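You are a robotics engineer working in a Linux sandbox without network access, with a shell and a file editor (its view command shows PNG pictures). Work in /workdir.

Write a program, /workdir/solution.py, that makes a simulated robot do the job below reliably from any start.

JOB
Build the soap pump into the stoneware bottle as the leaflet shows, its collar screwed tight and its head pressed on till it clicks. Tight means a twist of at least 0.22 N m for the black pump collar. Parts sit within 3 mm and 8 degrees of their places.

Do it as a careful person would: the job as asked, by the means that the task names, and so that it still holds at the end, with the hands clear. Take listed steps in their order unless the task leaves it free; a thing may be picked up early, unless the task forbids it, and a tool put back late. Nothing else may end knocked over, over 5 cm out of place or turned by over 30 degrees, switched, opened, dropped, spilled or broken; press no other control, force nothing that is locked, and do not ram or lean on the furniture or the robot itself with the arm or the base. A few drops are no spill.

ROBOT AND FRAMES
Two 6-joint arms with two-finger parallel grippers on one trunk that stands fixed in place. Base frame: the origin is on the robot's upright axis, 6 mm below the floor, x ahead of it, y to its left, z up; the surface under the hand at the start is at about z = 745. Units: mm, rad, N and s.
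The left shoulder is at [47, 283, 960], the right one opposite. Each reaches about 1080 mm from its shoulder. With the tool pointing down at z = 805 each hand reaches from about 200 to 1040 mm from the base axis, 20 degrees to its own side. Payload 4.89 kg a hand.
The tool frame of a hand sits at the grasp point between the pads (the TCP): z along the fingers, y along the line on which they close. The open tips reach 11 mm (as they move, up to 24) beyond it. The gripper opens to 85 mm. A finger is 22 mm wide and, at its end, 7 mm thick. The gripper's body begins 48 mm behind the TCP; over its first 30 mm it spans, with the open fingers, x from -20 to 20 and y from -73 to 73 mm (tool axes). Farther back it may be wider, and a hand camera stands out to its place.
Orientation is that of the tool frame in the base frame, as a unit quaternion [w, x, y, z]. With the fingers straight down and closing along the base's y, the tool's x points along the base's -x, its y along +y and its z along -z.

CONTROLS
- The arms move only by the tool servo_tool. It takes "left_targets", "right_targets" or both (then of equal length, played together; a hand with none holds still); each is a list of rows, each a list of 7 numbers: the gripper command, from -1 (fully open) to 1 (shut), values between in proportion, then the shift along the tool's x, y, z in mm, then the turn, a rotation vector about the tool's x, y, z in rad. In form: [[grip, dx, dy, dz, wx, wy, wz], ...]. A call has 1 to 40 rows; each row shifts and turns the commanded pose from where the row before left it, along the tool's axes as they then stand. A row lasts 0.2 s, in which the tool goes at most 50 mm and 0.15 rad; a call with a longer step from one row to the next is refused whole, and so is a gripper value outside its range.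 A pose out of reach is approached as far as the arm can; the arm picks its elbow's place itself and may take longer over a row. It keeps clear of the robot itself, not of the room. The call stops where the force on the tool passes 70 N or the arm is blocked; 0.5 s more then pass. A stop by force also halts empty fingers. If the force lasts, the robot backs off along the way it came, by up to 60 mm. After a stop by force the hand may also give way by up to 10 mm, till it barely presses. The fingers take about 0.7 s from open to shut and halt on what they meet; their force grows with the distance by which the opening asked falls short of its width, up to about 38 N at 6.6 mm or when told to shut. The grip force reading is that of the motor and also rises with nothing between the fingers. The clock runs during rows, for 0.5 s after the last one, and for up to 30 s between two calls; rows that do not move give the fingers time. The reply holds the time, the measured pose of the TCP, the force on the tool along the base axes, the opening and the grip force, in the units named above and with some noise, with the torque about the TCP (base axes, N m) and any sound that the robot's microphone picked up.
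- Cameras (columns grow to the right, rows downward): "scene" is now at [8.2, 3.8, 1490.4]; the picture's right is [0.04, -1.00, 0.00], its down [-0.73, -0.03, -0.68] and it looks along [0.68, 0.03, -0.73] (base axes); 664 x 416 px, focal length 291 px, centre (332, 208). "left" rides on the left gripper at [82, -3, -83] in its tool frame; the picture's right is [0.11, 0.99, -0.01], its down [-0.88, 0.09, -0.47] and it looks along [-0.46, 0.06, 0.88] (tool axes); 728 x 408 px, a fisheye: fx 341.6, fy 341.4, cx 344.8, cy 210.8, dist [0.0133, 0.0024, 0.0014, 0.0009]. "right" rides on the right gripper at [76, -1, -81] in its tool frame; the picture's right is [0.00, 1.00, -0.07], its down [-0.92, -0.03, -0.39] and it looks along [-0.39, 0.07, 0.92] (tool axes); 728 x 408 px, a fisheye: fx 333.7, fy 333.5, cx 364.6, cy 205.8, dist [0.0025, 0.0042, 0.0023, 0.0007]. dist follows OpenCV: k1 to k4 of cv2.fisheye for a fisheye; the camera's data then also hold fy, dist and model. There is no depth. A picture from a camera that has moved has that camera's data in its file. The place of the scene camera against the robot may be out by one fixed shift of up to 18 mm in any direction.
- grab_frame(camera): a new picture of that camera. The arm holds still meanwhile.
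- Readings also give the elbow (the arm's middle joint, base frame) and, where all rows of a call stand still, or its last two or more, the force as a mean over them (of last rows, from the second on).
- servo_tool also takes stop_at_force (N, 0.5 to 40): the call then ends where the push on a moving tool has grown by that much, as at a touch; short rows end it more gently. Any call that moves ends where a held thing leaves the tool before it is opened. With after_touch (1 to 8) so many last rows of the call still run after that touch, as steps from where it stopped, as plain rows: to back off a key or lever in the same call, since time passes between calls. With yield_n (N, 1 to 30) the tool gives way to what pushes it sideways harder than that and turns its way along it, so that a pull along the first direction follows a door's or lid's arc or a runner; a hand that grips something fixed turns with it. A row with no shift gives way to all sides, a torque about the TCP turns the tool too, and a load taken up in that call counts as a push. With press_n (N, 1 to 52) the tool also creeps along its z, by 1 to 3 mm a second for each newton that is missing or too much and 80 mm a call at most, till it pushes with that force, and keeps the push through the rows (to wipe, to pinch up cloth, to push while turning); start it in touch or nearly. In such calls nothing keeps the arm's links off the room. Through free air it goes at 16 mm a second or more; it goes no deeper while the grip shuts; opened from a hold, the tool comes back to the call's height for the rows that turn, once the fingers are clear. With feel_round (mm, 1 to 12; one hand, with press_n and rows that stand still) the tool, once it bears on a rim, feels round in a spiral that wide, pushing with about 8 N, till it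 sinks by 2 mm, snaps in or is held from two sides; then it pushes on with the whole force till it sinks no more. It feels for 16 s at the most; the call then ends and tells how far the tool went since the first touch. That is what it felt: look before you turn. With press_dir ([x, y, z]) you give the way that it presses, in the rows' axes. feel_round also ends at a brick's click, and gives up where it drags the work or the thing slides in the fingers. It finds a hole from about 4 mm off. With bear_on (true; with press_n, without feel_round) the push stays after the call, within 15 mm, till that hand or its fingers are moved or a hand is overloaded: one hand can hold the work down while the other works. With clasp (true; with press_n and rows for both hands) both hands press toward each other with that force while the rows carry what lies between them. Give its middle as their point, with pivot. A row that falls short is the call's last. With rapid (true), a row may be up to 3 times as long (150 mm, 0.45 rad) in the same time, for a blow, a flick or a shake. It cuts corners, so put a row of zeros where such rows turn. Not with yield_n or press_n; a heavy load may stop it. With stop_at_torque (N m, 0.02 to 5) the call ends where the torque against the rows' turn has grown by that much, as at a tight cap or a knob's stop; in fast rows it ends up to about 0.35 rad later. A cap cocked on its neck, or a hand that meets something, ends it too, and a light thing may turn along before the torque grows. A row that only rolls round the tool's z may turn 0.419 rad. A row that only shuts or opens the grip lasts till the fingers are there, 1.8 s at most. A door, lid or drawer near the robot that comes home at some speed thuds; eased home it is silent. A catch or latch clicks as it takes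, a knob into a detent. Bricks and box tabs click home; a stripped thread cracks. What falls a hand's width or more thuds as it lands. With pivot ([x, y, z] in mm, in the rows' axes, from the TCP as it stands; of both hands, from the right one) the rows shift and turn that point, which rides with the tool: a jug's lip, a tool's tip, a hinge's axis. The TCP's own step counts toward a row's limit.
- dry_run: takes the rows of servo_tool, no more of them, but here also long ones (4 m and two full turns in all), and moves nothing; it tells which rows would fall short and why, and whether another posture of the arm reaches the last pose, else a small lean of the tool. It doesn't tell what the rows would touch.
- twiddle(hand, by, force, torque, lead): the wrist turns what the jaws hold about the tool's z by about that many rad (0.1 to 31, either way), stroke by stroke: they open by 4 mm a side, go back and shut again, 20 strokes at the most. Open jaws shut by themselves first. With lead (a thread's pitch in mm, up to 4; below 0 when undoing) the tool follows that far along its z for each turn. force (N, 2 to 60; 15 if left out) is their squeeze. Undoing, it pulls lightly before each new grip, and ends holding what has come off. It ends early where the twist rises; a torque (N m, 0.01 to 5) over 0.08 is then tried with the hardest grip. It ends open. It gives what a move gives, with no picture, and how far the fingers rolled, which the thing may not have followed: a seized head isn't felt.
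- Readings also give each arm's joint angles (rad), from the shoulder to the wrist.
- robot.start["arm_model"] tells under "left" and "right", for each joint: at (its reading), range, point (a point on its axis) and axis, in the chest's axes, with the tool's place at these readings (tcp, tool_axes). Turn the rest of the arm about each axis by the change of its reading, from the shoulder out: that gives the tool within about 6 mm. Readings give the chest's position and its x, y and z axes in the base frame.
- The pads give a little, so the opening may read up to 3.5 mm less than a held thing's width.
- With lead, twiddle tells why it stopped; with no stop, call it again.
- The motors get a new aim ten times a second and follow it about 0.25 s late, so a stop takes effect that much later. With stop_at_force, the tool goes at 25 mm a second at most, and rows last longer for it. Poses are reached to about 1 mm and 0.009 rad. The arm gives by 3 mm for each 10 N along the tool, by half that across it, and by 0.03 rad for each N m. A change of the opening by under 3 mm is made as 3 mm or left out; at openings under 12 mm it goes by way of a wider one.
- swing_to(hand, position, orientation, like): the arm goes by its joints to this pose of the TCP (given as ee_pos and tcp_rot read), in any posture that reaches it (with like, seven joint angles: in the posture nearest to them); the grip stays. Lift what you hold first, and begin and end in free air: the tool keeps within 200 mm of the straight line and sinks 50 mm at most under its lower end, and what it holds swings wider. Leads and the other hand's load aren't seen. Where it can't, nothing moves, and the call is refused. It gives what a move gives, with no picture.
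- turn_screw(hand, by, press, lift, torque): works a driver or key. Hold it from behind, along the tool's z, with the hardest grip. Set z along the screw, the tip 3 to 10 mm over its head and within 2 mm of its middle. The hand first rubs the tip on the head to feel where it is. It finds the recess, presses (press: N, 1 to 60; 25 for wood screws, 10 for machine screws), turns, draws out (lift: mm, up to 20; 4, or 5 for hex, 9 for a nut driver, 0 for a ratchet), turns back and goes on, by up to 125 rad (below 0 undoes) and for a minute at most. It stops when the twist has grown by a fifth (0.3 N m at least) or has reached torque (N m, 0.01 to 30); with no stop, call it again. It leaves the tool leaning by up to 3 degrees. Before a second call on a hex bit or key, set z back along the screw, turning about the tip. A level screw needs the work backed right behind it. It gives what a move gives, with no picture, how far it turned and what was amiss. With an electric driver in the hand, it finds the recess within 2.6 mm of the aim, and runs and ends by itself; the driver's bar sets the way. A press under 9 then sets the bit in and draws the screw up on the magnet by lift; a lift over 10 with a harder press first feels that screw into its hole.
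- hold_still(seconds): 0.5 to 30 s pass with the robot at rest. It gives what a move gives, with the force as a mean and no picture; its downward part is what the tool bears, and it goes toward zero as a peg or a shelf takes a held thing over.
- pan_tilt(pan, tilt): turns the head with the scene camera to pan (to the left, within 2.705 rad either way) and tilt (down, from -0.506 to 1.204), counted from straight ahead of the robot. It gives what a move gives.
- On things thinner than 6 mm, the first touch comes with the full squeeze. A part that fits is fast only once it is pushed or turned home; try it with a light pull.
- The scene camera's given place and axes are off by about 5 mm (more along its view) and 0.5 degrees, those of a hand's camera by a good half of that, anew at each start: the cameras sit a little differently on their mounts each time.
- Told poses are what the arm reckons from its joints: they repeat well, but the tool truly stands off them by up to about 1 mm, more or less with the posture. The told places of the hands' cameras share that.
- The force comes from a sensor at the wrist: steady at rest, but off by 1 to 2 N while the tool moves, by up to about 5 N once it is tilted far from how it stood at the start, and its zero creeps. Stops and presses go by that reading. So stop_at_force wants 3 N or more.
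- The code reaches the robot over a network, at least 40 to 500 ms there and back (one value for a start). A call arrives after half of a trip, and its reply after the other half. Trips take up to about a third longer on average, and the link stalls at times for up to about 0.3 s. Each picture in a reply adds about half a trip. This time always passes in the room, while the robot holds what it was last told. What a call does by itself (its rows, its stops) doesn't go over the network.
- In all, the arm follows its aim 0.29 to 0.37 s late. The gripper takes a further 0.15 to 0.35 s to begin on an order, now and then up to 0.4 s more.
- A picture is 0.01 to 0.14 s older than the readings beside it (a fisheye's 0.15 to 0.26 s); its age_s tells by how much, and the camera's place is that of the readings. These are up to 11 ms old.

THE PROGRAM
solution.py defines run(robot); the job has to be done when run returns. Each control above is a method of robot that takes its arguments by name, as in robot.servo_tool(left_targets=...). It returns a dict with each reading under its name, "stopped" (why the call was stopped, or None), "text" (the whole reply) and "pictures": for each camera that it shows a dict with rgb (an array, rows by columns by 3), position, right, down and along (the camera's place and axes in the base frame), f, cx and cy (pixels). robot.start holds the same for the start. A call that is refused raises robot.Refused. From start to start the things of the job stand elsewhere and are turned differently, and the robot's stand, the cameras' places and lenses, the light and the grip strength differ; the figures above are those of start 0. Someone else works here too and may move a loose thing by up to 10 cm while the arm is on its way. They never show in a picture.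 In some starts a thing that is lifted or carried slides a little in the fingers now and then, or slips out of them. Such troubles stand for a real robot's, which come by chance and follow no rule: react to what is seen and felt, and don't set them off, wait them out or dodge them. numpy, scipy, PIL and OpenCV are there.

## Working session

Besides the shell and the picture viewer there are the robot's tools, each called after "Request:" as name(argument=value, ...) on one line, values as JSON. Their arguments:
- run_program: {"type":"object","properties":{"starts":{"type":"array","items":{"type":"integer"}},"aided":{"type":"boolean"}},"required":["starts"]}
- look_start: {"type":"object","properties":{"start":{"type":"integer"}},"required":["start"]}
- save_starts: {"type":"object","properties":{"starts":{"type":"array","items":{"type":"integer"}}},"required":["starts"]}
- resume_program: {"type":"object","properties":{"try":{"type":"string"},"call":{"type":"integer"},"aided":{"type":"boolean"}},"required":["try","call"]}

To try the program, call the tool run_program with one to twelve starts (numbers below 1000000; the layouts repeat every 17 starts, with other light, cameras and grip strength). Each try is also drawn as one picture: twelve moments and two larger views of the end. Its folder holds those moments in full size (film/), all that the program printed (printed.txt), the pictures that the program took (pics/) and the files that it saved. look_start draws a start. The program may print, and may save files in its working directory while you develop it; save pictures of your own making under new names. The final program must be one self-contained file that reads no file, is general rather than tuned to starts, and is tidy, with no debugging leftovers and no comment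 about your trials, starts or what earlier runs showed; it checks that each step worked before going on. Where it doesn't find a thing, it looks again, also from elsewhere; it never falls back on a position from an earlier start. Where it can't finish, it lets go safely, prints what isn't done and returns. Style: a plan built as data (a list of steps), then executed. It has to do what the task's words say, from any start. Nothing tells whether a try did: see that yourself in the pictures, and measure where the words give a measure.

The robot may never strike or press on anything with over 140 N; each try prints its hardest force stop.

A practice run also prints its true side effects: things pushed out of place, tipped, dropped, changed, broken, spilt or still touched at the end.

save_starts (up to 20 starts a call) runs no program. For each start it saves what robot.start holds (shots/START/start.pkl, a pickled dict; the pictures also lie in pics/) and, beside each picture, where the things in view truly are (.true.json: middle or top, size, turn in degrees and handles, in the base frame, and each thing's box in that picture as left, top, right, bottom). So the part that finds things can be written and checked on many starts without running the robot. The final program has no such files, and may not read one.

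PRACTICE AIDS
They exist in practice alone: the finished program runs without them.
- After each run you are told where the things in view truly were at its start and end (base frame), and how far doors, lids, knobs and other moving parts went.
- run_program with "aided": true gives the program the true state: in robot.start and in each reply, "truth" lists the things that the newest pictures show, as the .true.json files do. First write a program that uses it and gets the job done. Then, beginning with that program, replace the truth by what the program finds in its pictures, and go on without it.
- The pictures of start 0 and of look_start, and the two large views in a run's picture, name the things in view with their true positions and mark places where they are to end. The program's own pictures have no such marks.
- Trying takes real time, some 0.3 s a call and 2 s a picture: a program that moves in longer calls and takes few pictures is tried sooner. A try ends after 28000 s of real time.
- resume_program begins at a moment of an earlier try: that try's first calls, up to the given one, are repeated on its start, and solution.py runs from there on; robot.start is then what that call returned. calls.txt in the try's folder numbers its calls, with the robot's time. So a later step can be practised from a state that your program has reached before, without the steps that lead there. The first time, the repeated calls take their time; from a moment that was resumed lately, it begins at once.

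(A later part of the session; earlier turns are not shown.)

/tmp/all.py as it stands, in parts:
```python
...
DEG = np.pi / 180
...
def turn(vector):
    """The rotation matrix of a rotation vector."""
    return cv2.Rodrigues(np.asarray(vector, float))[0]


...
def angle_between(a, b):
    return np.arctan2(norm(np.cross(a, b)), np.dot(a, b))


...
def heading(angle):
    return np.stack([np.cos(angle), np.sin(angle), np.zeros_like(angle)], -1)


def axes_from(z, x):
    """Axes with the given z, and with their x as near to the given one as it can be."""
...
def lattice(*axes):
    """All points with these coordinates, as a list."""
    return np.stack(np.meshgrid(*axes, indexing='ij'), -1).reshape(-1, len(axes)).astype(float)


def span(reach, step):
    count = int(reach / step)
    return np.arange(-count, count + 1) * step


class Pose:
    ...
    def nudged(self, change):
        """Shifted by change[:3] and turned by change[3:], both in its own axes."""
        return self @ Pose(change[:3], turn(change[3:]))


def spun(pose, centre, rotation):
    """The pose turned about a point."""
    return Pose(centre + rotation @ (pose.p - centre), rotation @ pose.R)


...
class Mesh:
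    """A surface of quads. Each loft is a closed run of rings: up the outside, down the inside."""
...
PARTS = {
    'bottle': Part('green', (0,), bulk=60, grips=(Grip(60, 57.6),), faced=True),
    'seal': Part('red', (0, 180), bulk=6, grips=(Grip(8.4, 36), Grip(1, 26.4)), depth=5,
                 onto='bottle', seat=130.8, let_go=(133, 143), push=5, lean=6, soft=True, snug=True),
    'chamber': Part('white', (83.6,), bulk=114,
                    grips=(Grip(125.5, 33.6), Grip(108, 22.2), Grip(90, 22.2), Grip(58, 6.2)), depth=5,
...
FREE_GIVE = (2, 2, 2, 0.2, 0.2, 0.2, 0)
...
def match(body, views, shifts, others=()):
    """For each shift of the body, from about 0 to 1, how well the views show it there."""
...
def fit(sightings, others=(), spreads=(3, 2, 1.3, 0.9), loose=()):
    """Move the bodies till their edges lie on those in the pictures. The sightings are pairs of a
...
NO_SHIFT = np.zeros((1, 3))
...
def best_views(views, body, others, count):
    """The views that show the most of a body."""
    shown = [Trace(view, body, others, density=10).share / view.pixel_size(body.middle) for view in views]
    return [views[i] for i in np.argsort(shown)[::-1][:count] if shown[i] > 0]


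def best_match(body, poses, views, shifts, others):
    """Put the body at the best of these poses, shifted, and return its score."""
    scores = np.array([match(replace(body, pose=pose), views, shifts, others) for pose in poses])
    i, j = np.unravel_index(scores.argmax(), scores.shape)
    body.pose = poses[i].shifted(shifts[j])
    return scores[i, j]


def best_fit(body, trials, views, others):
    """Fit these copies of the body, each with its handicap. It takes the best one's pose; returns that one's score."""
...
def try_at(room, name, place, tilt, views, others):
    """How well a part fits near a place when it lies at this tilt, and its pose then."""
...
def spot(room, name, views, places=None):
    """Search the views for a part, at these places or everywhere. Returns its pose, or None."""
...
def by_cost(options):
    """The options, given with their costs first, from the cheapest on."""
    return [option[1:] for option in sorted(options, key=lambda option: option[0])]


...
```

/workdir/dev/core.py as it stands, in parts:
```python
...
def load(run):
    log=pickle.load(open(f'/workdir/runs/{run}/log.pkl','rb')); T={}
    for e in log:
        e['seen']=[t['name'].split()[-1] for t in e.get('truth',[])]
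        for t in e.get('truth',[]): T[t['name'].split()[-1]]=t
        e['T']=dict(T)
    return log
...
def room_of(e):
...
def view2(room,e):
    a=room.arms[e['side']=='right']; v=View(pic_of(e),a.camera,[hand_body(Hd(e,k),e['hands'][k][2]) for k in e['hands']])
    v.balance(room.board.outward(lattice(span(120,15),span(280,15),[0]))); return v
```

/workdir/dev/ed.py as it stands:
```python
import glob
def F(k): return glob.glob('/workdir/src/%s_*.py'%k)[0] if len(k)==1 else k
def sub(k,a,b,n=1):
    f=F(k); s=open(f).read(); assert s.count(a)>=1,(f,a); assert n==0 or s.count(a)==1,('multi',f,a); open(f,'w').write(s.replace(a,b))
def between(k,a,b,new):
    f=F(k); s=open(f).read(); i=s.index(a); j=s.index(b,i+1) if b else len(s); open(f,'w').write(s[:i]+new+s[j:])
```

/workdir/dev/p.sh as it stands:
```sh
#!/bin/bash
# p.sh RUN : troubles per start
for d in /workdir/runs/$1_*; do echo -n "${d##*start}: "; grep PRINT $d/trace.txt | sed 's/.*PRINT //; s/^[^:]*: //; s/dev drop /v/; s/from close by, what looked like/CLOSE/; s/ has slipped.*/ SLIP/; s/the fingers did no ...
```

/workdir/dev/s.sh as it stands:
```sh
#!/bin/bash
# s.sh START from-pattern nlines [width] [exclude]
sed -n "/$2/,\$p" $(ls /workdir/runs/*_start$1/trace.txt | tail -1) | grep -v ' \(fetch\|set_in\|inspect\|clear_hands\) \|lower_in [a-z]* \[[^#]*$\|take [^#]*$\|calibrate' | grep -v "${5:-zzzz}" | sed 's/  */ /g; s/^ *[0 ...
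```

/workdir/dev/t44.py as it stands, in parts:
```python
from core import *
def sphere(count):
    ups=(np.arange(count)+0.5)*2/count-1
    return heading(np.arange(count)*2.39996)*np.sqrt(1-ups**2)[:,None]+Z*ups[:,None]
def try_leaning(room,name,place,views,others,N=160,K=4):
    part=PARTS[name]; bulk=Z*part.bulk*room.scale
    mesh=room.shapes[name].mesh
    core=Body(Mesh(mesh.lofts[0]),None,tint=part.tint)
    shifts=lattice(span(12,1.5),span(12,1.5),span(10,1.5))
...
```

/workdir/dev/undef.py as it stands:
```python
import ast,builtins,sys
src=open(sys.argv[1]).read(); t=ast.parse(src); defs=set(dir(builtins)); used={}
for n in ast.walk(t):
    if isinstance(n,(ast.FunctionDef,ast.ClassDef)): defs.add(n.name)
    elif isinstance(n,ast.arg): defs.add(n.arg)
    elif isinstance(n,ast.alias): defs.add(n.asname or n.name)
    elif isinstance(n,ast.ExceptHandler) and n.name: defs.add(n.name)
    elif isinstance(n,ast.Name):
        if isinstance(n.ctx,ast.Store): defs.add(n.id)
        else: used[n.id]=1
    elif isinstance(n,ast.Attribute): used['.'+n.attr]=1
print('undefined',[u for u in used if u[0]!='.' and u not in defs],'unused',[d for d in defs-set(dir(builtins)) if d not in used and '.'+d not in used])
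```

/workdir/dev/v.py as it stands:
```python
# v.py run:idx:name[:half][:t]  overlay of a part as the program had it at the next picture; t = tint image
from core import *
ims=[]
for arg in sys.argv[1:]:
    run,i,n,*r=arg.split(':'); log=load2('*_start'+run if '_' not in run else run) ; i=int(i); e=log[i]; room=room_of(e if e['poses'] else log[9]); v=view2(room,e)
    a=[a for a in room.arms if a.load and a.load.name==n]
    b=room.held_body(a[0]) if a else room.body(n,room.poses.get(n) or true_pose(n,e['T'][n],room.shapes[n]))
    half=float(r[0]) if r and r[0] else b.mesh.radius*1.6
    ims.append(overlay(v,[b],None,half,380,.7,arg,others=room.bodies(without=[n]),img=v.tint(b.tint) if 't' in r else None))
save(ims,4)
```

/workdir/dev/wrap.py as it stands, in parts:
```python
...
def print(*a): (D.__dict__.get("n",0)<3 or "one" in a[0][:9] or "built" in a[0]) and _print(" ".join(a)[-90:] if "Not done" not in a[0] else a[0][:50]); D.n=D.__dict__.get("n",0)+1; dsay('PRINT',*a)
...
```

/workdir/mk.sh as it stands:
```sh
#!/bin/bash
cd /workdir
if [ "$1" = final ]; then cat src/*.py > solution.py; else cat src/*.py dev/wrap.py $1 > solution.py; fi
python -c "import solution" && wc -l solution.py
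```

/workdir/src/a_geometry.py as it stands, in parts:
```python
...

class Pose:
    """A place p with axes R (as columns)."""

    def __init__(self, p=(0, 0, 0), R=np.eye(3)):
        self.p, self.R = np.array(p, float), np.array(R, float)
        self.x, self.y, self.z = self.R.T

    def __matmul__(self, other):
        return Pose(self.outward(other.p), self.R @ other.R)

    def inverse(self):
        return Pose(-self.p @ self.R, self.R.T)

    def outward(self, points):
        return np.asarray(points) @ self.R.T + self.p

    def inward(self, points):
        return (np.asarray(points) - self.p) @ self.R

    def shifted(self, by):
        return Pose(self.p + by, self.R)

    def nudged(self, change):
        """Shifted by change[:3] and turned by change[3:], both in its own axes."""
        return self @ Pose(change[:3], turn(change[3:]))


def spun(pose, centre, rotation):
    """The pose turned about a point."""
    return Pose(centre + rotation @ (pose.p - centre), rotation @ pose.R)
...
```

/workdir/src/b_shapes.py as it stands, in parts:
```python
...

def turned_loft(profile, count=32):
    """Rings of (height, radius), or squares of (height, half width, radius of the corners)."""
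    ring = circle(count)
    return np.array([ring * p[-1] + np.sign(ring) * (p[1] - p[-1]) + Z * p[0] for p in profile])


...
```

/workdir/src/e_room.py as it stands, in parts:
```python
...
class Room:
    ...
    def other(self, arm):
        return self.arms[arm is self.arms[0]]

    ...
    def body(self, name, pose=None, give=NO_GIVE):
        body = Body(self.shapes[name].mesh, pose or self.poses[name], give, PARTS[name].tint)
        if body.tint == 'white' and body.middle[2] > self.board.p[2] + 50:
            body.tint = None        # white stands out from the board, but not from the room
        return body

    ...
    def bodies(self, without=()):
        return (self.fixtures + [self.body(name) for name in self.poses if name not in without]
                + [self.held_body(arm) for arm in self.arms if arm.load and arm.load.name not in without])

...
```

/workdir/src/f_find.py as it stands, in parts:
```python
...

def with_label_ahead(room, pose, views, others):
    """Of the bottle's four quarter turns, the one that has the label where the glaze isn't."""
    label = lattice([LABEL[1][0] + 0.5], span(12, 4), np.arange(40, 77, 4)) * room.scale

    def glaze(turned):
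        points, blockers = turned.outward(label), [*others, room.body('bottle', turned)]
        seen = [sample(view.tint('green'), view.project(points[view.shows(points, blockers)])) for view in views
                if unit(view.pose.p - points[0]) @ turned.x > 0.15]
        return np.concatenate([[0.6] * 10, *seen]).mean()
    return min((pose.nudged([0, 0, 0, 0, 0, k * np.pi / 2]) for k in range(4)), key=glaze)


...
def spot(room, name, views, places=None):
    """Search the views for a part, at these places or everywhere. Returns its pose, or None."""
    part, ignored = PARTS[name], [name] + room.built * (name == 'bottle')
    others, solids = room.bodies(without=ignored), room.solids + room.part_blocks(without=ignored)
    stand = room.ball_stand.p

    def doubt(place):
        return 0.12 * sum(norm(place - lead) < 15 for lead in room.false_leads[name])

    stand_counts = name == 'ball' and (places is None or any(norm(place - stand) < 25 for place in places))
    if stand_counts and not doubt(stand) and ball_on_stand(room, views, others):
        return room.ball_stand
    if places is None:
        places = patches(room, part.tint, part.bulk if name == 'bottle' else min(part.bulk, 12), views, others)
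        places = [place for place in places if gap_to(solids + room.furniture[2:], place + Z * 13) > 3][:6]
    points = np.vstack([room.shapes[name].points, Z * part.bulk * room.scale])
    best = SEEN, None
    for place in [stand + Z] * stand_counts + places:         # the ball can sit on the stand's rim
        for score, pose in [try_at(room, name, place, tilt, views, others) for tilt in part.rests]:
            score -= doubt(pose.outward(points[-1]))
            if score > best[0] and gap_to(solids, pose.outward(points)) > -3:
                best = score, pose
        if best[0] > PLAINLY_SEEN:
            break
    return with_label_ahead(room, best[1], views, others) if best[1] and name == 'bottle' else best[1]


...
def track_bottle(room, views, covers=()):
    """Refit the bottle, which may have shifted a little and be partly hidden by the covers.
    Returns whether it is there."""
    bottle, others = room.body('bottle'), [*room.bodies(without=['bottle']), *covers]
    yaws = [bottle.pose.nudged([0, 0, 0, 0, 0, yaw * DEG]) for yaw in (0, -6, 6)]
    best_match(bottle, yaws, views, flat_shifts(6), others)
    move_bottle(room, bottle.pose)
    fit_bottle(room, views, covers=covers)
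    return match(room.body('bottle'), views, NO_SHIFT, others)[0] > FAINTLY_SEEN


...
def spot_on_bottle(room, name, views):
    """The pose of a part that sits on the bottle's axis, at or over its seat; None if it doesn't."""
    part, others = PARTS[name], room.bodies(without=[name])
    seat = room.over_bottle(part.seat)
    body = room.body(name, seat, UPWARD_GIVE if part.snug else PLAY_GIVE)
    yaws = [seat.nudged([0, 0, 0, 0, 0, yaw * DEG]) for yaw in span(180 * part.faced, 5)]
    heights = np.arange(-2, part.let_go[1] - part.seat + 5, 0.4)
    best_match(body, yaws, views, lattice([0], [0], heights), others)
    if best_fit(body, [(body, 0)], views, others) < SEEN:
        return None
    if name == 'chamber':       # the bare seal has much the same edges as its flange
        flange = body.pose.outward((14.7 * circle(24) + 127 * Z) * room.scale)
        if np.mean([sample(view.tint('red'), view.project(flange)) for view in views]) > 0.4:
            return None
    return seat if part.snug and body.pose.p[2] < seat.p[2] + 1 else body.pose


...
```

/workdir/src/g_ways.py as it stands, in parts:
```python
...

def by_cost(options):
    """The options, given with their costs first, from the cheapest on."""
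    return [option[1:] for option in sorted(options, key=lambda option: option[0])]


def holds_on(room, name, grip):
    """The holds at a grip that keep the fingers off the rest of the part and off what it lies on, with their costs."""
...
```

View /workdir/dev/m.png

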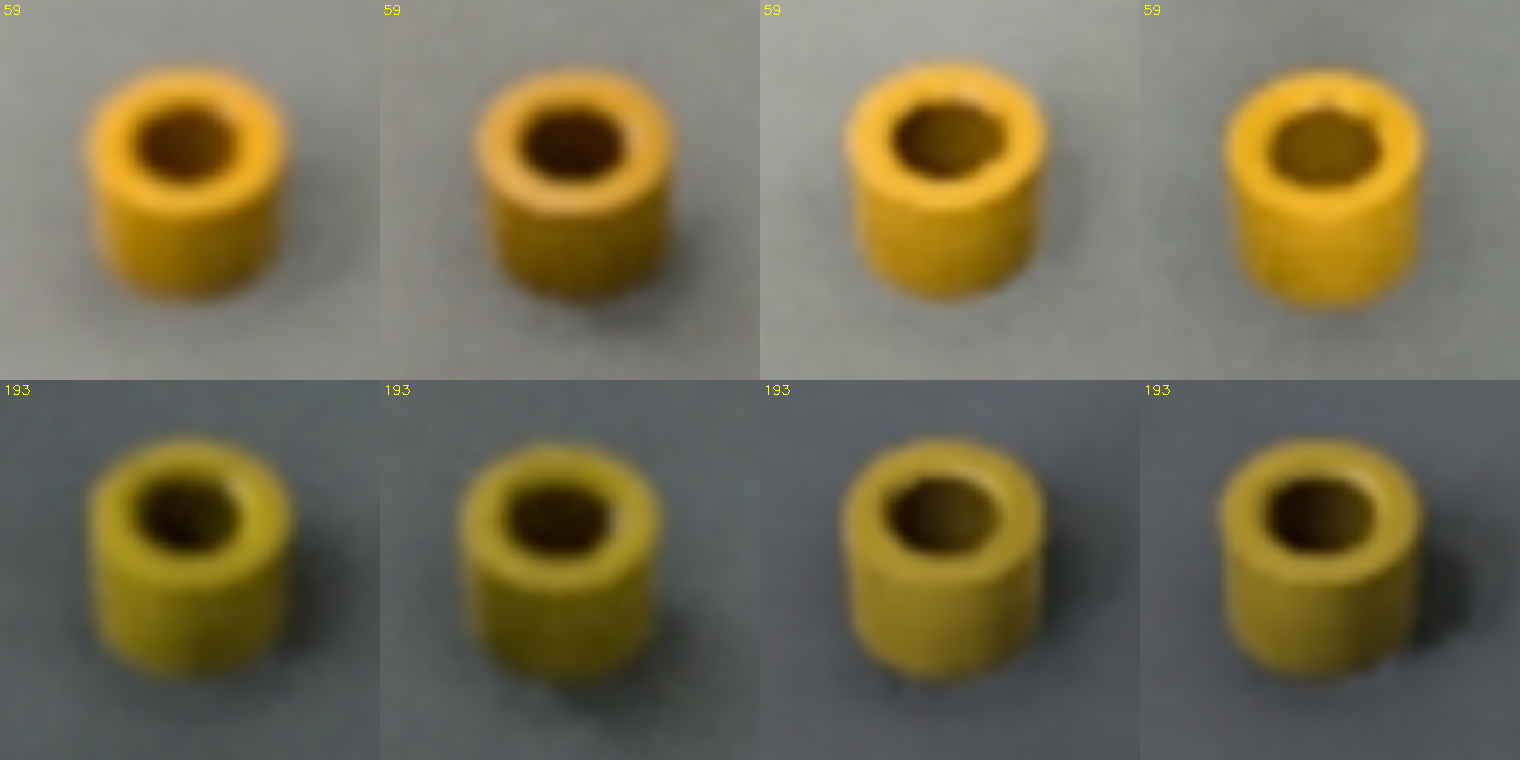

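```bash
cd /workdir && python - <<'EOF'
import sys; sys.path.insert(0,'dev')
from ed import *
sub('b','''def turned_loft(''','''def sphere(count):
    """Directions spread evenly all round."""
    ups = np.linspace(-1, 1, count)[:, None]
    return heading(np.arange(count) * 2.4) * np.sqrt(1 - ups ** 2) + Z * ups


def turned_loft(''')
sub('g','''def by_cost(options):
    """The options, given with their costs first, from the cheapest on."""
    return [option[1:] for option in sorted(options, key=lambda option: option[0])]


''','')
sub('a','''class Pose:''','''def by_cost(options):
    """The options, given with their costs first, from the cheapest on."""
    return [option[1:] for option in sorted(options, key=lambda option: option[0])]


class Pose:''')
sub('a','''        return self @ Pose(change[:3], turn(change[3:]))
''','''        return self @ Pose(change[:3], turn(change[3:]))

    def twisted(self, degrees):
        return Pose(self.p, self.R @ turn(Z * degrees * DEG))
''')
sub('f',"pose.nudged([0, 0, 0, 0, 0, k * np.pi / 2]) for k in range(4)","pose.twisted(90 * k) for k in range(4)")
sub('f',"bottle.pose.nudged([0, 0, 0, 0, 0, yaw * DEG])","bottle.pose.twisted(yaw)")
sub('f',"seat.nudged([0, 0, 0, 0, 0, yaw * DEG])","seat.twisted(yaw)")
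sub('f','''def with_label_ahead(''','''def try_leaning(room, name, place, views, others):
    """Scores and poses of a part that may lean in any way near a place: its axis is sought first, then its front."""
    part, centre = PARTS[name], place + Z * 13
    whole = room.body(name, Pose(centre - Z * part.bulk * room.scale), FREE_GIVE)
    core = replace(whole, mesh=Mesh(whole.mesh.lofts[0]))
    views, shifts = best_views(views, core, others, 4), lattice(*[span(12, 1.5)] * 3)
    found, distinct = [], []
    for way in sphere(160):
        if len(views) > 1 and angle_between(way, Z) < (max(part.rests) + 12) * DEG:
            score = best_match(core, [spun(whole.pose, centre, axes_from(way, X))], views, shifts, others)
            found.append((-score, core.pose))
    for pose, in by_cost(found):
        distinct += [pose] * all(angle_between(pose.z, other.z) > 30 * DEG for other in distinct)
    for pose in distinct[:4]:
        core.pose = pose
        fit(product(views, [core]), others)
        best_match(whole, [core.pose.twisted(spin) for spin in span(180 * part.faced, 6)], views, NO_SHIFT, others)
        yield best_fit(whole, [(whole, 0.07)], views, others), whole.pose


def with_label_ahead(''')
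sub('f','''        for score, pose in [try_at(room, name, place, tilt, views, others) for tilt in part.rests]:
''','''        trials = [try_at(room, name, place, tilt, views, others) for tilt in part.rests]
        if name in room.last_seen and not part.shiny and any(score > 0.2 for score, _ in trials):
            trials += try_leaning(room, name, place, views, others)
        for score, pose in trials:
''')
EOF
cd dev; cat > t46.py <<'EOF'
from core import *
C=pickle.load(open('close.pkl','rb')); k=int(sys.argv[1])
old={int(l.split()[0]):l.split() for f in glob.glob('/tmp/o[0-3]') for l in open(f)}
for j,c in enumerate(C):
    n=c['n']
    if j not in old or j%2!=k: continue
    room=room_of(c['es'][-1]); room.last_seen[n]=c['p']; views=[view2(room_of(e),e) for e in c['es']]; others=room.bodies(without=[n])
    pose=spot(room,n,views,[c['p']]); s=match(room.body(n,pose),views,NO_SHIFT,others)[0] if pose else 0
    print(j,n,'%.2f'%s,old[j][4:6],pose.R[2] if pose else '','DIFF' if abs(s-float(old[j][4]))>.015 else '',flush=True)
EOF
(timeout 560 python t46.py 0 > /tmp/p0 2>&1 & timeout 560 python t46.py 1 > /tmp/p1 2>&1; wait); cat /tmp/p[01] | wc -l; grep -h "DIFF\|Error" /tmp/p[01]; cd ..; dev/s.sh 207 "install seal" 14 130;  dev/s.sh 211 "install seal" 22 130
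```

```text
146
62 head 0.58 ['0.55', '0.59'] [-0.01 -0.01 -1.  ] DIFF
192 sleeve 0.72 ['0.69', '0.72'] [ 0.27 -0.96 -0.02] DIFF
212 head 0.61 ['0.00', '0.61'] [-0.25  0.97  0.03] DIFF
189 piston 0.58 ['0.55', '0.58'] [-1.   -0.06 -0.06] DIFF
211 head 0.52 ['0.43', '0.52'] [ 0.04  0.43 -0.9 ] DIFF
install seal
track seal #9 -> True m0.74 
take right seal w35 lean 6 pad [0.0 0.0 -5.] #9 -> None m0.74 opening 16.0
track_bottle () #11 -> True m0.43 [808.3 -4.1 751.5] -178.3 
track_load right #11 -> 0.01 m0.05 inhand [-7.0 1.0 29.7] rel [2.9 7.0 ] h 150.0 tilt 6.6 
!! the seal does not sit in the fingers as it should
put_down right
install seal
find_again seal
try_at seal [791.6 -120.6 751.3] 0 #15 -> (0.76 P[778.7 -120.0 751.3] tilt 0.0 az -9) m0.76 
try_at seal [791.6 -120.6 751.3] 180 #15 -> (0.56 P[778.2 -119.9 767.7] tilt 4.9 az 0) m0.65 
spot seal #15 -> P[778.7 -120.0 751.3] tilt 0.0 az -9 m0.65 
try_at seal [778.7 -120.0 751.3] 0 #19 -> (0.75 P[778.8 -120.0 751.3] tilt 0.0 az -2) m0.75 
try_at seal [778.7 -120.0 751.3] 180 #19 -> (0.46 P[777.9 -120.3 766.2] tilt 8.6 az 15) m0.55 
install seal
track seal #9 -> True m0.75 
STOP 12 (left hand): force 
take left seal w34 lean 0 pad [0.0 0.0 -5.] #9 -> None m0.75 opening 15.1
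track_bottle () #11 -> True m0.43 [765.6 -49.4 741.5] 167.0 
track_load left #11 -> 0.51 m0.55 inhand [-1.0 0.6 18.0 ] rel [-0.3 -0.7] h 163.2 tilt 4.3 
track_bottle () #13 -> True m0.41 [765.2 -49.5 741.2] 167.0 
track_load left #13 -> 0.52 m0.52 inhand [-0.2 0.4 17.3] rel [-0.6 0.3] h 146.7 tilt 2.9 
STOP 2 (left hand): force 
!! the seal touched something short of its opening
put_down left
STOP 17 (left hand): force 
install seal
find_again seal
try_at seal [787.9 195.4 741.6] 0 #17 -> (0.78 P[777.9 192.9 741.6] tilt 0.0 az -22) m0.77 
try_at seal [787.9 195.4 741.6] 180 #17 -> (0.57 P[779.4 192.6 750.9] tilt 0.0 az 0) m0.65 
spot seal #17 -> P[777.9 192.9 741.6] tilt 0.0 az -22 m0.65 
try_at seal [777.9 192.9 741.6] 0 #21 -> (0.76 P[778.0 192.9 741.5] tilt 0.0 az 14) m0.76 
try_at seal [777.9 192.9 741.6] 180 #21 -> (0.45 P[777.4 192.1 755.7] tilt 8.1 az 9) m0.54 
spot seal ([777.9 192.9 741.6]) #21 -> P[778.0 192.9 741.5] tilt 0.0 az 14 m0.54 
track seal #22 -> False m0.01 
find_again seal
```

```bash
cd /workdir && cat src/*.py > /tmp/all.py; python dev/undef.py /tmp/all.py; ./mk.sh; timeout 500 python dev/mock.py 0.08 5 2>&1 | tail -8
```

```text
undefined [] unused ['__matmul__', '__init__', '_']
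2070 solution.py
lower the white chamber through the seal: the chamber has slipped out of the fingers
let the ball into the chamber: the ball has slipped out of the fingers
set the black collar over the piston: the bottle is not where it was
Not done: set the black collar over the piston; sc
calls 403 pics 106 t 0 real 46 cpu 47
```

```bash
cd /workdir && grep PRINT trace.txt /tmp/trace.txt dev/trace.txt 2>/dev/null | cut -c1-150 | tail -9; timeout 500 python dev/mock.py 0.08 7 2>&1 | tail -8
```

```text
/tmp/trace.txt:  76    0   14 PRINT lower the white chamber through the seal: the chamber has slipped out of the fingers
/tmp/trace.txt: 110    0   17 PRINT let the ball into the chamber: the ball has slipped out of the fingers
/tmp/trace.txt: 283    0   31 PRINT set the black collar over the piston: the bottle is not where it was
/tmp/trace.txt: 311    0   34 PRINT set the black collar over the piston: the board is not found
/tmp/trace.txt: 334    0   37 PRINT set the black collar over the piston: the board is not found
/tmp/trace.txt: 357    0   40 PRINT set the black collar over the piston: the board is not found
/tmp/trace.txt: 380    0   43 PRINT set the black collar over the piston: the board is not found
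/tmp/trace.txt: 403    0   46 PRINT set the black collar over the piston: the board is not found
/tmp/trace.txt: 403    0   46 PRINT Not done: set the black collar over the piston; screw the collar tight; slide the yellow sleeve onto the piston; s
set the red seal into the neck: the bottle is not where it was
screw the collar tight: the fingers touched something over the collar
The pump is built.
calls 637 pics 133 t 0 real 81 cpu 81
```

Request:
run_program(starts=[208,212,213,214,215,216,217,218,219,220,221,222])

```text
start 208: the program ran to its end; ended at 1084 s after 576 calls; force stops 0; side effects: none; picture: runs/044_start208/film.png
truly, at the start (base frame, mm): red neck seal middle [453.0, 28.0, 754.0], turned -150.0 degrees; white pump chamber middle [653.0, 10.0, 768.0], turned 131.0 degrees; steel valve ball middle [539.0, 203.0, 775.0], turned -87.0 degrees; pump spring middle [704.0, -47.0, 772.0], turned -153.0 degrees; blue piston middle [593.0, 81.0, 786.0], turned -63.0 degrees; yellow lock sleeve middle [499.0, 195.0, 766.0], turned 148.0 degrees; black pump collar middle [753.0, 46.0, 772.0], turned 112.0 degrees; black pump head middle [521.0, -174.0, 769.0], turned -154.0 degrees; stoneware bottle middle [578.0, 24.0, 824.0], turned -87.0 degrees; pump parts board middle [630.0, 27.0, 781.0], turned -87.0 degrees; pump leaflet middle [891.0, 53.0, 882.0], turned -85.0 degrees
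truly, at the end (base frame, mm): yellow lock sleeve middle [581.0, 27.0, 914.0], turned 99.0 degrees; black pump collar middle [580.0, 27.0, 892.0], turned -47.0 degrees; black pump head middle [565.0, 26.0, 933.0], turned -88.0 degrees; stoneware bottle middle [580.0, 27.0, 824.0], turned -86.0 degrees; pump parts board middle [630.0, 27.0, 781.0], turned -87.0 degrees
set the red seal into the neck: the fingers did not get hold of the seal
set the red seal into the neck: the seal does not sit in the fingers as it should
The pump is built.
calls 576 pics 108 t 1083 real 2027 cpu 80

start 212: the program ran to its end; ended at 956 s after 434 calls; force stops 0; side effects: none; picture: runs/044_start212/film.png
truly, at the start (base frame, mm): red neck seal middle [716.0, -4.0, 756.0], turned -47.0 degrees; white pump chamber middle [914.0, 35.0, 761.0], turned 14.0 degrees; pump spring middle [769.0, -180.0, 764.0], turned 88.0 degrees; blue piston middle [813.0, -131.0, 779.0], turned -30.0 degrees; yellow lock sleeve middle [680.0, -144.0, 758.0], turned -92.0 degrees; black pump collar middle [838.0, -51.0, 765.0], turned -71.0 degrees; black pump head middle [643.0, -272.0, 762.0], turned -138.0 degrees; stoneware bottle middle [759.0, -85.0, 817.0], turned -104.0 degrees
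truly, at the end (base frame, mm): yellow lock sleeve middle [762.0, -84.0, 909.0], turned -36.0 degrees; black pump collar middle [761.0, -84.0, 887.0], turned 165.0 degrees; black pump head middle [746.0, -81.0, 928.0], turned -104.0 degrees
The pump is built.
calls 434 pics 84 t 956 real 1776 cpu 56

start 213: the program ran to its end; ended at 1098 s after 514 calls; force stops 0; side effects: none; picture: runs/044_start213/film.png
truly, at the start (base frame, mm): red neck seal middle [602.0, 226.0, 748.0], turned -108.0 degrees; white pump chamber middle [802.0, 233.0, 753.0], turned -90.0 degrees; steel valve ball middle [640.0, 206.0, 761.0], turned -77.0 degrees; pump spring middle [822.0, 159.0, 757.0], turned -99.0 degrees; blue piston middle [875.0, -111.0, 771.0], turned -165.0 degrees; yellow lock sleeve middle [592.0, -99.0, 743.0], turned -66.0 degrees; black pump collar middle [798.0, 15.0, 758.0], turned 122.0 degrees; black pump head middle [673.0, -37.0, 755.0], turned -55.0 degrees; stoneware bottle middle [709.0, 37.0, 809.0], turned -77.0 degrees; pump parts board middle [759.0, 49.0, 766.0], turned -77.0 degrees
truly, at the end (base frame, mm): yellow lock sleeve middle [707.0, 38.0, 899.0], turned -16.0 degrees; black pump collar middle [708.0, 38.0, 877.0], turned 0.0 degrees; black pump head middle [691.0, 34.0, 919.0], turned -77.0 degrees; stoneware bottle middle [708.0, 38.0, 809.0], turned -77.0 degrees
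lower the white chamber through the seal: the chamber has slipped out of the fingers
The pump is built.
calls 514 pics 98 t 1098 real 1878 cpu 73

start 214: the program ran to its end; ended at 1253 s after 645 calls; force stops 0; side effects: none; picture: runs/044_start214/film.png
truly, at the start (base frame, mm): red neck seal middle [589.0, 88.0, 746.0], turned -71.0 degrees; white pump chamber middle [778.0, 151.0, 760.0], turned 6.0 degrees; blue piston middle [842.0, 192.0, 778.0], turned -113.0 degrees; yellow lock sleeve middle [748.0, -169.0, 758.0], turned 40.0 degrees; black pump collar middle [846.0, -144.0, 765.0], turned 50.0 degrees; black pump head middle [696.0, 33.0, 762.0], turned -62.0 degrees; stoneware bottle middle [780.0, 8.0, 817.0], turned -76.0 degrees
truly, at the end (base frame, mm): yellow lock sleeve middle [781.0, 7.0, 908.0], turned -114.0 degrees; black pump collar middle [781.0, 6.0, 886.0], turned -71.0 degrees; black pump head middle [765.0, 2.0, 927.0], turned -75.0 degrees
set the black collar over the piston: the collar has slipped out of the fingers
slide the yellow sleeve onto the piston: the sleeve has slipped out of the fingers
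slide the yellow sleeve onto the piston: the sleeve has slipped out of the fingers
The pump is built.
calls 645 pics 129 t 1253 real 1878 cpu 109

start 215: the program ran to its end; ended at 828 s after 467 calls; force stops 0; side effects: none; picture: runs/044_start215/film.png
truly, at the start (base frame, mm): red neck seal middle [635.0, 43.0, 760.0], turned -85.0 degrees; white pump chamber middle [739.0, -43.0, 765.0], turned 167.0 degrees; pump spring middle [773.0, -68.0, 768.0], turned -72.0 degrees; blue piston middle [800.0, -186.0, 782.0], turned 68.0 degrees; yellow lock sleeve middle [554.0, -85.0, 754.0], turned -30.0 degrees; black pump collar middle [817.0, 59.0, 769.0], turned -103.0 degrees; black pump head middle [546.0, -172.0, 758.0], turned 53.0 degrees; stoneware bottle middle [675.0, -14.0, 820.0], turned -100.0 degrees; pump parts board middle [726.0, -23.0, 777.0], turned -100.0 degrees
truly, at the end (base frame, mm): yellow lock sleeve middle [677.0, -15.0, 909.0], turned -75.0 degrees; black pump collar middle [677.0, -15.0, 888.0], turned -34.0 degrees; black pump head middle [661.0, -12.0, 928.0], turned -102.0 degrees; stoneware bottle middle [677.0, -15.0, 820.0], turned -100.0 degrees
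The pump is built.
calls 467 pics 91 t 828 real 1559 cpu 65

start 216: the program ran to its end; ended at 898 s after 451 calls; force stops 0; side effects: none; picture: runs/044_start216/film.png
truly, at the start (base frame, mm): red neck seal middle [585.0, -180.0, 746.0], turned 48.0 degrees; white pump chamber middle [852.0, 80.0, 760.0], turned 19.0 degrees; steel valve ball middle [672.0, 183.0, 768.0], turned -76.0 degrees; pump spring middle [744.0, 131.0, 764.0], turned -25.0 degrees; blue piston middle [922.0, -139.0, 779.0], turned 82.0 degrees; yellow lock sleeve middle [787.0, -285.0, 758.0], turned -66.0 degrees; black pump collar middle [895.0, -80.0, 765.0], turned 165.0 degrees; black pump head middle [669.0, -39.0, 761.0], turned -101.0 degrees; stoneware bottle middle [747.0, 7.0, 818.0], turned -76.0 degrees
truly, at the end (base frame, mm): yellow lock sleeve middle [749.0, 5.0, 913.0], turned -5.0 degrees; black pump collar middle [749.0, 6.0, 890.0], turned 141.0 degrees; black pump head middle [732.0, 1.0, 933.0], turned -75.0 degrees; stoneware bottle middle [749.0, 6.0, 818.0], turned -75.0 degrees
The pump is built.
calls 451 pics 84 t 898 real 1777 cpu 50

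start 217: the program ran to its end; ended at 1201 s after 651 calls; force stops 0; side effects: none; picture: runs/044_start217/film.png
truly, at the start (base frame, mm): red neck seal middle [537.0, 135.0, 748.0], turned -80.0 degrees; white pump chamber middle [754.0, -193.0, 760.0], turned -159.0 degrees; steel valve ball middle [619.0, 48.0, 768.0], turned -85.0 degrees; pump spring middle [740.0, -275.0, 764.0], turned -39.0 degrees; blue piston middle [741.0, 53.0, 778.0], turned 42.0 degrees; yellow lock sleeve middle [557.0, -152.0, 750.0], turned -86.0 degrees; black pump collar middle [806.0, -133.0, 765.0], turned 30.0 degrees; black pump head middle [621.0, -302.0, 762.0], turned -15.0 degrees; stoneware bottle middle [661.0, -126.0, 815.0], turned -85.0 degrees; pump parts board middle [712.0, -122.0, 773.0], turned -85.0 degrees
truly, at the end (base frame, mm): yellow lock sleeve middle [664.0, -128.0, 903.0], turned -23.0 degrees; black pump collar middle [664.0, -128.0, 882.0], turned -71.0 degrees; black pump head middle [648.0, -130.0, 922.0], turned -85.0 degrees; stoneware bottle middle [664.0, -128.0, 815.0], turned -85.0 degrees
set the red seal into the neck: the right arm was stopped on its way
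while clearing the hands: the seal has slipped out of the fingers
set the red seal into the neck: the seal has slipped out of the fingers
The pump is built.
calls 651 pics 124 t 1200 real 1913 cpu 99

start 218: the program ran to its end; ended at 867 s after 489 calls; force stops 0; side effects: none; picture: runs/044_start218/film.png
truly, at the start (base frame, mm): red neck seal middle [575.0, 14.0, 755.0], turned -149.0 degrees; white pump chamber middle [676.0, 98.0, 760.0], turned -82.0 degrees; steel valve ball middle [578.0, 134.0, 767.0], turned -92.0 degrees; pump spring middle [729.0, -239.0, 763.0], turned 149.0 degrees; blue piston middle [704.0, -154.0, 777.0], turned -40.0 degrees; yellow lock sleeve middle [493.0, -68.0, 749.0], turned 133.0 degrees; black pump collar middle [722.0, 55.0, 764.0], turned 110.0 degrees; black pump head middle [547.0, -311.0, 761.0], turned -27.0 degrees; stoneware bottle middle [600.0, -47.0, 815.0], turned -92.0 degrees; pump parts board middle [652.0, -48.0, 772.0], turned -92.0 degrees; pump leaflet middle [909.0, -131.0, 874.0], turned -92.0 degrees
truly, at the end (base frame, mm): yellow lock sleeve middle [603.0, -45.0, 905.0], turned -162.0 degrees; black pump collar middle [603.0, -45.0, 883.0], turned 40.0 degrees; black pump head middle [587.0, -45.0, 924.0], turned -91.0 degrees; stoneware bottle middle [603.0, -45.0, 815.0], turned -91.0 degrees
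The pump is built.
calls 489 pics 91 t 867 real 1675 cpu 66

start 219: the program ran to its end; ended at 789 s after 444 calls; force stops 0; side effects: none; picture: runs/044_start219/film.png
truly, at the start (base frame, mm): red neck seal middle [706.0, 56.0, 756.0], turned -57.0 degrees; white pump chamber middle [786.0, 166.0, 761.0], turned 76.0 degrees; pump spring middle [782.0, 122.0, 764.0], turned 44.0 degrees; yellow lock sleeve middle [779.0, -264.0, 759.0], turned 20.0 degrees; black pump collar middle [914.0, -189.0, 765.0], turned -76.0 degrees; black pump head middle [668.0, -20.0, 753.0], turned 167.0 degrees
truly, at the end (base frame, mm): yellow lock sleeve middle [787.0, -9.0, 912.0], turned 90.0 degrees; black pump collar middle [787.0, -10.0, 889.0], turned 163.0 degrees; black pump head middle [770.0, -11.0, 932.0], turned -84.0 degrees
The pump is built.
calls 444 pics 88 t 789 real 1456 cpu 53

start 220: the program ran to its end; ended at 938 s after 478 calls; force stops 0; side effects: none; picture: runs/044_start220/film.png
truly, at the start (base frame, mm): red neck seal middle [700.0, -94.0, 758.0], turned -120.0 degrees; white pump chamber middle [900.0, -14.0, 763.0], turned 78.0 degrees; pump spring middle [925.0, 152.0, 767.0], turned -3.0 degrees; blue piston middle [820.0, -67.0, 781.0], turned -33.0 degrees; yellow lock sleeve middle [583.0, -173.0, 752.0], turned 33.0 degrees; black pump collar middle [775.0, -167.0, 768.0], turned 165.0 degrees; black pump head middle [748.0, -243.0, 765.0], turned -110.0 degrees
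truly, at the end (base frame, mm): yellow lock sleeve middle [789.0, -26.0, 909.0], turned 101.0 degrees; black pump collar middle [789.0, -25.0, 887.0], turned 90.0 degrees; black pump head middle [773.0, -24.0, 928.0], turned -95.0 degrees
The pump is built.
calls 478 pics 87 t 938 real 1858 cpu 57

start 221: the program ran to its end; ended at 1013 s after 491 calls; force stops 0; side effects: none; picture: runs/044_start221/film.png
truly, at the start (base frame, mm): red neck seal middle [553.0, 170.0, 759.0], turned 127.0 degrees; white pump chamber middle [782.0, 125.0, 764.0], turned -93.0 degrees; pump spring middle [849.0, -145.0, 768.0], turned 160.0 degrees; blue piston middle [672.0, 67.0, 783.0], turned 55.0 degrees; yellow lock sleeve middle [607.0, -208.0, 762.0], turned -158.0 degrees; black pump collar middle [828.0, -220.0, 769.0], turned -176.0 degrees; black pump head middle [628.0, -254.0, 766.0], turned -178.0 degrees; stoneware bottle middle [671.0, -102.0, 822.0], turned -81.0 degrees; pump parts board middle [724.0, -94.0, 777.0], turned -81.0 degrees
truly, at the end (base frame, mm): yellow lock sleeve middle [673.0, -103.0, 915.0], turned -58.0 degrees; black pump collar middle [672.0, -103.0, 893.0], turned -56.0 degrees; black pump head middle [656.0, -106.0, 935.0], turned -81.0 degrees; stoneware bottle middle [672.0, -103.0, 822.0], turned -81.0 degrees
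The pump is built.
calls 491 pics 93 t 1013 real 1789 cpu 65

start 222: the program ran to its end; ended at 793 s after 453 calls; force stops 0; side effects: none; picture: runs/044_start222/film.png
truly, at the start (base frame, mm): red neck seal middle [489.0, 158.0, 747.0], turned -124.0 degrees; white pump chamber middle [686.0, 215.0, 752.0], turned 22.0 degrees; steel valve ball middle [542.0, 278.0, 759.0], turned -88.0 degrees; pump spring middle [672.0, -7.0, 755.0], turned 104.0 degrees; blue piston middle [683.0, 29.0, 770.0], turned -47.0 degrees; yellow lock sleeve middle [486.0, -92.0, 745.0], turned 13.0 degrees; black pump collar middle [740.0, -25.0, 756.0], turned -93.0 degrees; black pump head middle [557.0, -159.0, 753.0], turned -26.0 degrees; stoneware bottle middle [578.0, 99.0, 808.0], turned -88.0 degrees; pump parts board middle [630.0, 101.0, 764.0], turned -88.0 degrees
truly, at the end (base frame, mm): yellow lock sleeve middle [578.0, 95.0, 898.0], turned -97.0 degrees; black pump collar middle [578.0, 95.0, 876.0], turned -98.0 degrees; black pump head middle [562.0, 94.0, 917.0], turned -87.0 degrees; stoneware bottle middle [578.0, 95.0, 808.0], turned -89.0 degrees; pump parts board middle [630.0, 101.0, 764.0], turned -88.0 degrees
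The pump is built.
calls 453 pics 86 t 793 real 1632 cpu 56
```

```bash
cd /workdir; dev/p.sh 044; dev/s.sh 217 "install seal" 30 140 try_at;  dev/s.sh 208 "install seal" 18 140 try_at; grep -h "take .*seal" runs/044_start208/trace.txt | cut -c1-100; for d in runs/04[34]_*; do echo -n "${d##*start} "; sed -n '/press_home head/,$p' $d/trace.txt | grep "SOUND\|spot_on_bottle" | sed 's/.*heard: //; s/.*rel/rel/' | tr '\n' ' '; grep screw_stroke $d/trace.txt | tail -1 | sed 's/.*\] //'; done
```

```text
208: NOHOLD seal|seal does not sit in fingers as it should|The pump is built.|
212: The pump is built.|
213: chamber SLIP|The pump is built.|
214: collar SLIP|3 sleeve SLIP|The pump is built.|
215: The pump is built.|
216: The pump is built.|
217: right arm was stopped on its way|3 seal SLIP|The pump is built.|
218: The pump is built.|
219: The pump is built.|
220: The pump is built.|
221: The pump is built.|
222: The pump is built.|
install seal
track seal #9 -> True m0.58 
STOP 11 (left hand): force 
take left seal w34 lean 0 pad [-2.0 -0.0 -5.] #9 -> None m0.58 opening 15.1
STOP 1 (left hand): the held thing left the tool [('left', array([658.7, -125.5, 920.9]))]
SOUND heard: thud
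!! the right arm was stopped on its way
!! the seal has slipped out of the fingers
install seal
track_bottle #11 -> True m0.40 [660.2 -126.4 750.8] -175.6 
spot_on_bottle seal #11 -> None m0.27 
find_again seal
spot seal #15 -> P[636.8 -64.5 759.7] tilt 0.0 az -1 m0.57 
spot seal ([636.8 -64.5 750.6]) #19 -> P[636.8 -64.1 759.7] tilt 0.0 az 6 m0.53 
track seal #20 -> True m0.57 
take left seal w25 lean 128 pad [7.0 -0.0 -3.5] #20 -> None m0.57 opening 13.7
put_down left
STOP 12 (left hand): the held thing left the tool [('left', array([627.0 , -57.6, 818.4]))]
SOUND heard: thud
!! the seal has slipped out of the fingers
install seal
find_again seal
spot seal #24 -> P[585.0 -4.9 759.8] tilt 0.0 az 2 m0.70 
spot seal ([585.0 -4.9 750.6]) #28 -> P[585.1 -4.8 759.7] tilt 0.0 az -7 m0.55 
track seal #29 -> True m0.58 
take left seal w25 lean 128 pad [7.0 -0.0 -3.5] #29 -> None m0.58 opening 13.7
put_down left
STOP 24 (left hand): the held thing left the tool [('left', array([572.7, -2.6, 817.8]))]
SOUND heard: thud
!! the seal has slipped out of the fingers
install seal
track seal #9 -> True m0.68 
STOP 12 (left hand): force 
!! the fingers did not get hold of the seal
install seal
find_again seal
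spot seal #13 -> P[376.6 -18.9 751.2] tilt 0.0 az 11 m0.71 
spot seal ([376.6 -18.9 751.2]) #17 -> P[375.5 -19.1 751.2] tilt 0.0 az -10 m0.72 
track seal #18 -> True m0.72 
STOP 13 (right hand): force 
take right seal w34 lean 0 pad [0.0 0.0 -5.] #18 -> None m0.72 opening 15.2
track_bottle () #20 -> True m0.40 [577.2 23.7 759.6] -178.9 
track_load right #20 -> -0.01 m0.03 inhand [-7.7 0.6 23.7] rel [5.1 8.3] h 156.8 tilt 14.5 
!! the seal does not sit in the fingers as it should
STOP 5 (right hand): the held thing left the tool [('right', array([579.2, 24.8, 931.3]))]
put_down right
STOP 19 (right hand): force 
install seal
  27   50   67     take left seal w34 lean 0 pad [ 0.  0. -5.]
  67  140  143     take right seal w34 lean 0 pad [ 0.  0. -5.]
  73  153  152     take right seal w34 lean 0 pad [ 0.  0. -5.] #18 -> None m0.72 opening 15.2
 122  268  265     take right seal w34 lean 0 pad [ 0.  0. -5.]
 128  281  281     take right seal w34 lean 0 pad [ 0.  0. -5.] #29 -> None m0.69 opening 15.7
200 snap rel [-0.2 -1. ] h 174.3 tilt 0.0 yaw -2.0  0.41 roll -1.8
201 snap rel [ 0.6 -0.1] h 173.4 tilt 0.0 yaw 1.0  0.47 roll 1.4
202 snap rel [0.6 0.5] h 172.6 tilt 0.0 yaw 0.7  0.87 roll -2.4
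203 snap rel [ 0.1 -1.4] h 175.2 tilt 0.0 yaw 0.7  0.50 roll -2.0
204 snap rel [-0.1 -1.9] h 173.8 tilt 0.0 yaw -1.3  0.73 roll -0.1
205 snap rel [0.4 0.1] h 172.3 tilt 0.0 yaw 0.4  0.45 roll 2.2
206 snap rel [ 0.2 -1.6] h 173.8 tilt 0.0 yaw -1.1  0.58 roll 1.0
207 snap rel [0.7 0.5] h 172.7 tilt 0.0 yaw 0.2  0.63 roll 0.1
208 0.59 roll 2.3
209 snap rel [0.1 0.1] h 172.6 tilt 0.0 yaw -0.2  0.49 roll -0.0
210 snap rel [0.5 1.2] h 172.9 tilt 0.0 yaw -2.1  0.55 roll -1.4
211 snap rel [-0.1 -1. ] h 173.7 tilt 0.0 yaw 0.7  0.48 roll 0.5
208 snap rel [ 1.2 -0.3] h 174.0 tilt 0.0 yaw -0.9  0.45 roll 2.2
212 snap rel [0.5 0.3] h 172.3 tilt 0.0 yaw 0.4  0.66 roll -1.9
213 snap rel [-0.8 -1.4] h 173.4 tilt 0.0 yaw 1.2  0.43 roll 1.8
214 snap rel [-0.1  2.7] h 176.0 tilt 0.0 yaw 1.3  0.62 roll -2.0
215 snap rel [-1.  -1.9] h 172.8 tilt 0.0 yaw 0.9  0.46 roll -1.2
216 snap rel [-0.  -0.2] h 172.4 tilt 0.0 yaw 0.1  0.49 roll 1.3
217 snap rel [-0.6 -1.5] h 173.9 tilt 0.0 yaw -1.7  0.61 roll -1.5
218 snap rel [-0.3 -1.2] h 174.0 tilt 0.0 yaw 2.0  0.62 roll 1.3
219 snap rel [0.4 0.3] h 172.7 tilt 0.0 yaw 0.5  0.48 roll -2.2
220 snap rel [-0.6 -0.1] h 172.3 tilt 0.0 yaw 2.2  0.56 roll -2.1
221 snap rel [0.1 0.1] h 173.5 tilt 0.0 yaw 0.6  0.75 roll -0.1
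222 snap rel [-0.3 -1.6] h 173.5 tilt 0.0 yaw 3.0  0.77 roll 2.2
```

```bash
cd /workdir && for s in 043_start202 044_start219 043_start210; do grep "track_bottle" runs/$s/trace.txt | sed 's/.*\] //' | tr -d '\n'; echo; done; grep -h -A4 "take .* seal w2[0-9] .*#\|take .* seal w.. lean 1[0-9][0-9].*#" runs/0[34]*/trace.txt | grep -v "put_down\|SOUND\|install\|find_again\|^--\|fetch\|try_at\|clear_h" | sed 's/  */ /g; s/^ *[0-9]* [0-9]* [0-9]* //' | cut -c1-100
```

```text
-170.8 -170.6 -170.3 -171.3 -171.5 -171.5 -171.5 -170.8 -170.8 -170.6 -170.9 -171.3 -169.9 -171.4 -171.2 -170.0 -171.0 -170.9 -171.1 -170.2 -170.2 -172.6 -174.8 -175.6 -175.3 -175.3 -175.2 -174.2 -174.1 -174.3 -174.8 
-170.5 -170.6 -170.6 -170.9 -170.7 -170.7 -170.7 -170.6 -170.8 -170.7 -170.8 -170.8 -170.8 -171.1 -170.9 -170.9 -169.7 -169.5 -169.7 -171.1 -170.7 -170.9 -177.2 -173.7 -174.6 -174.6 -174.5 -174.4 -174.5 -174.2 -174.2 -174.3 -174.7 
-179.4 -177.7 -178.6 -178.8 -178.2 -178.3 -178.4 179.6 179.6 179.5 -178.0 -177.8 -178.2 -178.2 -178.6 -177.8 -179.2 -178.8 179.7 -178.6 -178.3 -178.2 -177.1 -179.8 -178.4 -178.4 -178.4 -177.3 -177.2 -177.3 -179.0 
take left seal w25 lean 128 pad [ 7. -0. -3.5] #17 -> None m0.58 opening 14.4
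STOP 14 (left hand): the held thing left the tool [('left', array([788.5, 236.1, 808.8]))]
PRINT set the red seal into the neck: the seal has slipped out of the fingers
take left seal w25 lean 115 pad [-7. 0. -3.5] #18 -> None m0.62 opening 13.3
STOP 21 (left hand): the held thing left the tool [('left', array([483.9, 183.2, 808.3]))]
PRINT set the red seal into the neck: the seal has slipped out of the fingers
take left seal w25 lean 128 pad [ 7. 0. -3.5] #27 -> None m0.60 opening 14.8
STOP 20 (left hand): the held thing left the tool [('left', array([524.7, 205.1, 807.1]))]
PRINT set the red seal into the neck: the seal has slipped out of the fingers
take left seal w25 lean 128 pad [ 7. -0. -3.5] #20 -> None m0.57 opening 13.7
STOP 12 (left hand): the held thing left the tool [('left', array([627. , -57.6, 818.4]))]
PRINT set the red seal into the neck: the seal has slipped out of the fingers
take left seal w25 lean 128 pad [ 7. -0. -3.5] #29 -> None m0.58 opening 13.7
STOP 24 (left hand): the held thing left the tool [('left', array([572.7, -2.6, 817.8]))]
PRINT set the red seal into the neck: the seal has slipped out of the fingers
```

```bash
cd /workdir/dev && python v.py 043_start207:10:seal:45 043_start207:11:seal:45 044_start208:19:seal:45 044_start208:20:seal:45
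```

```text
(no output)
```

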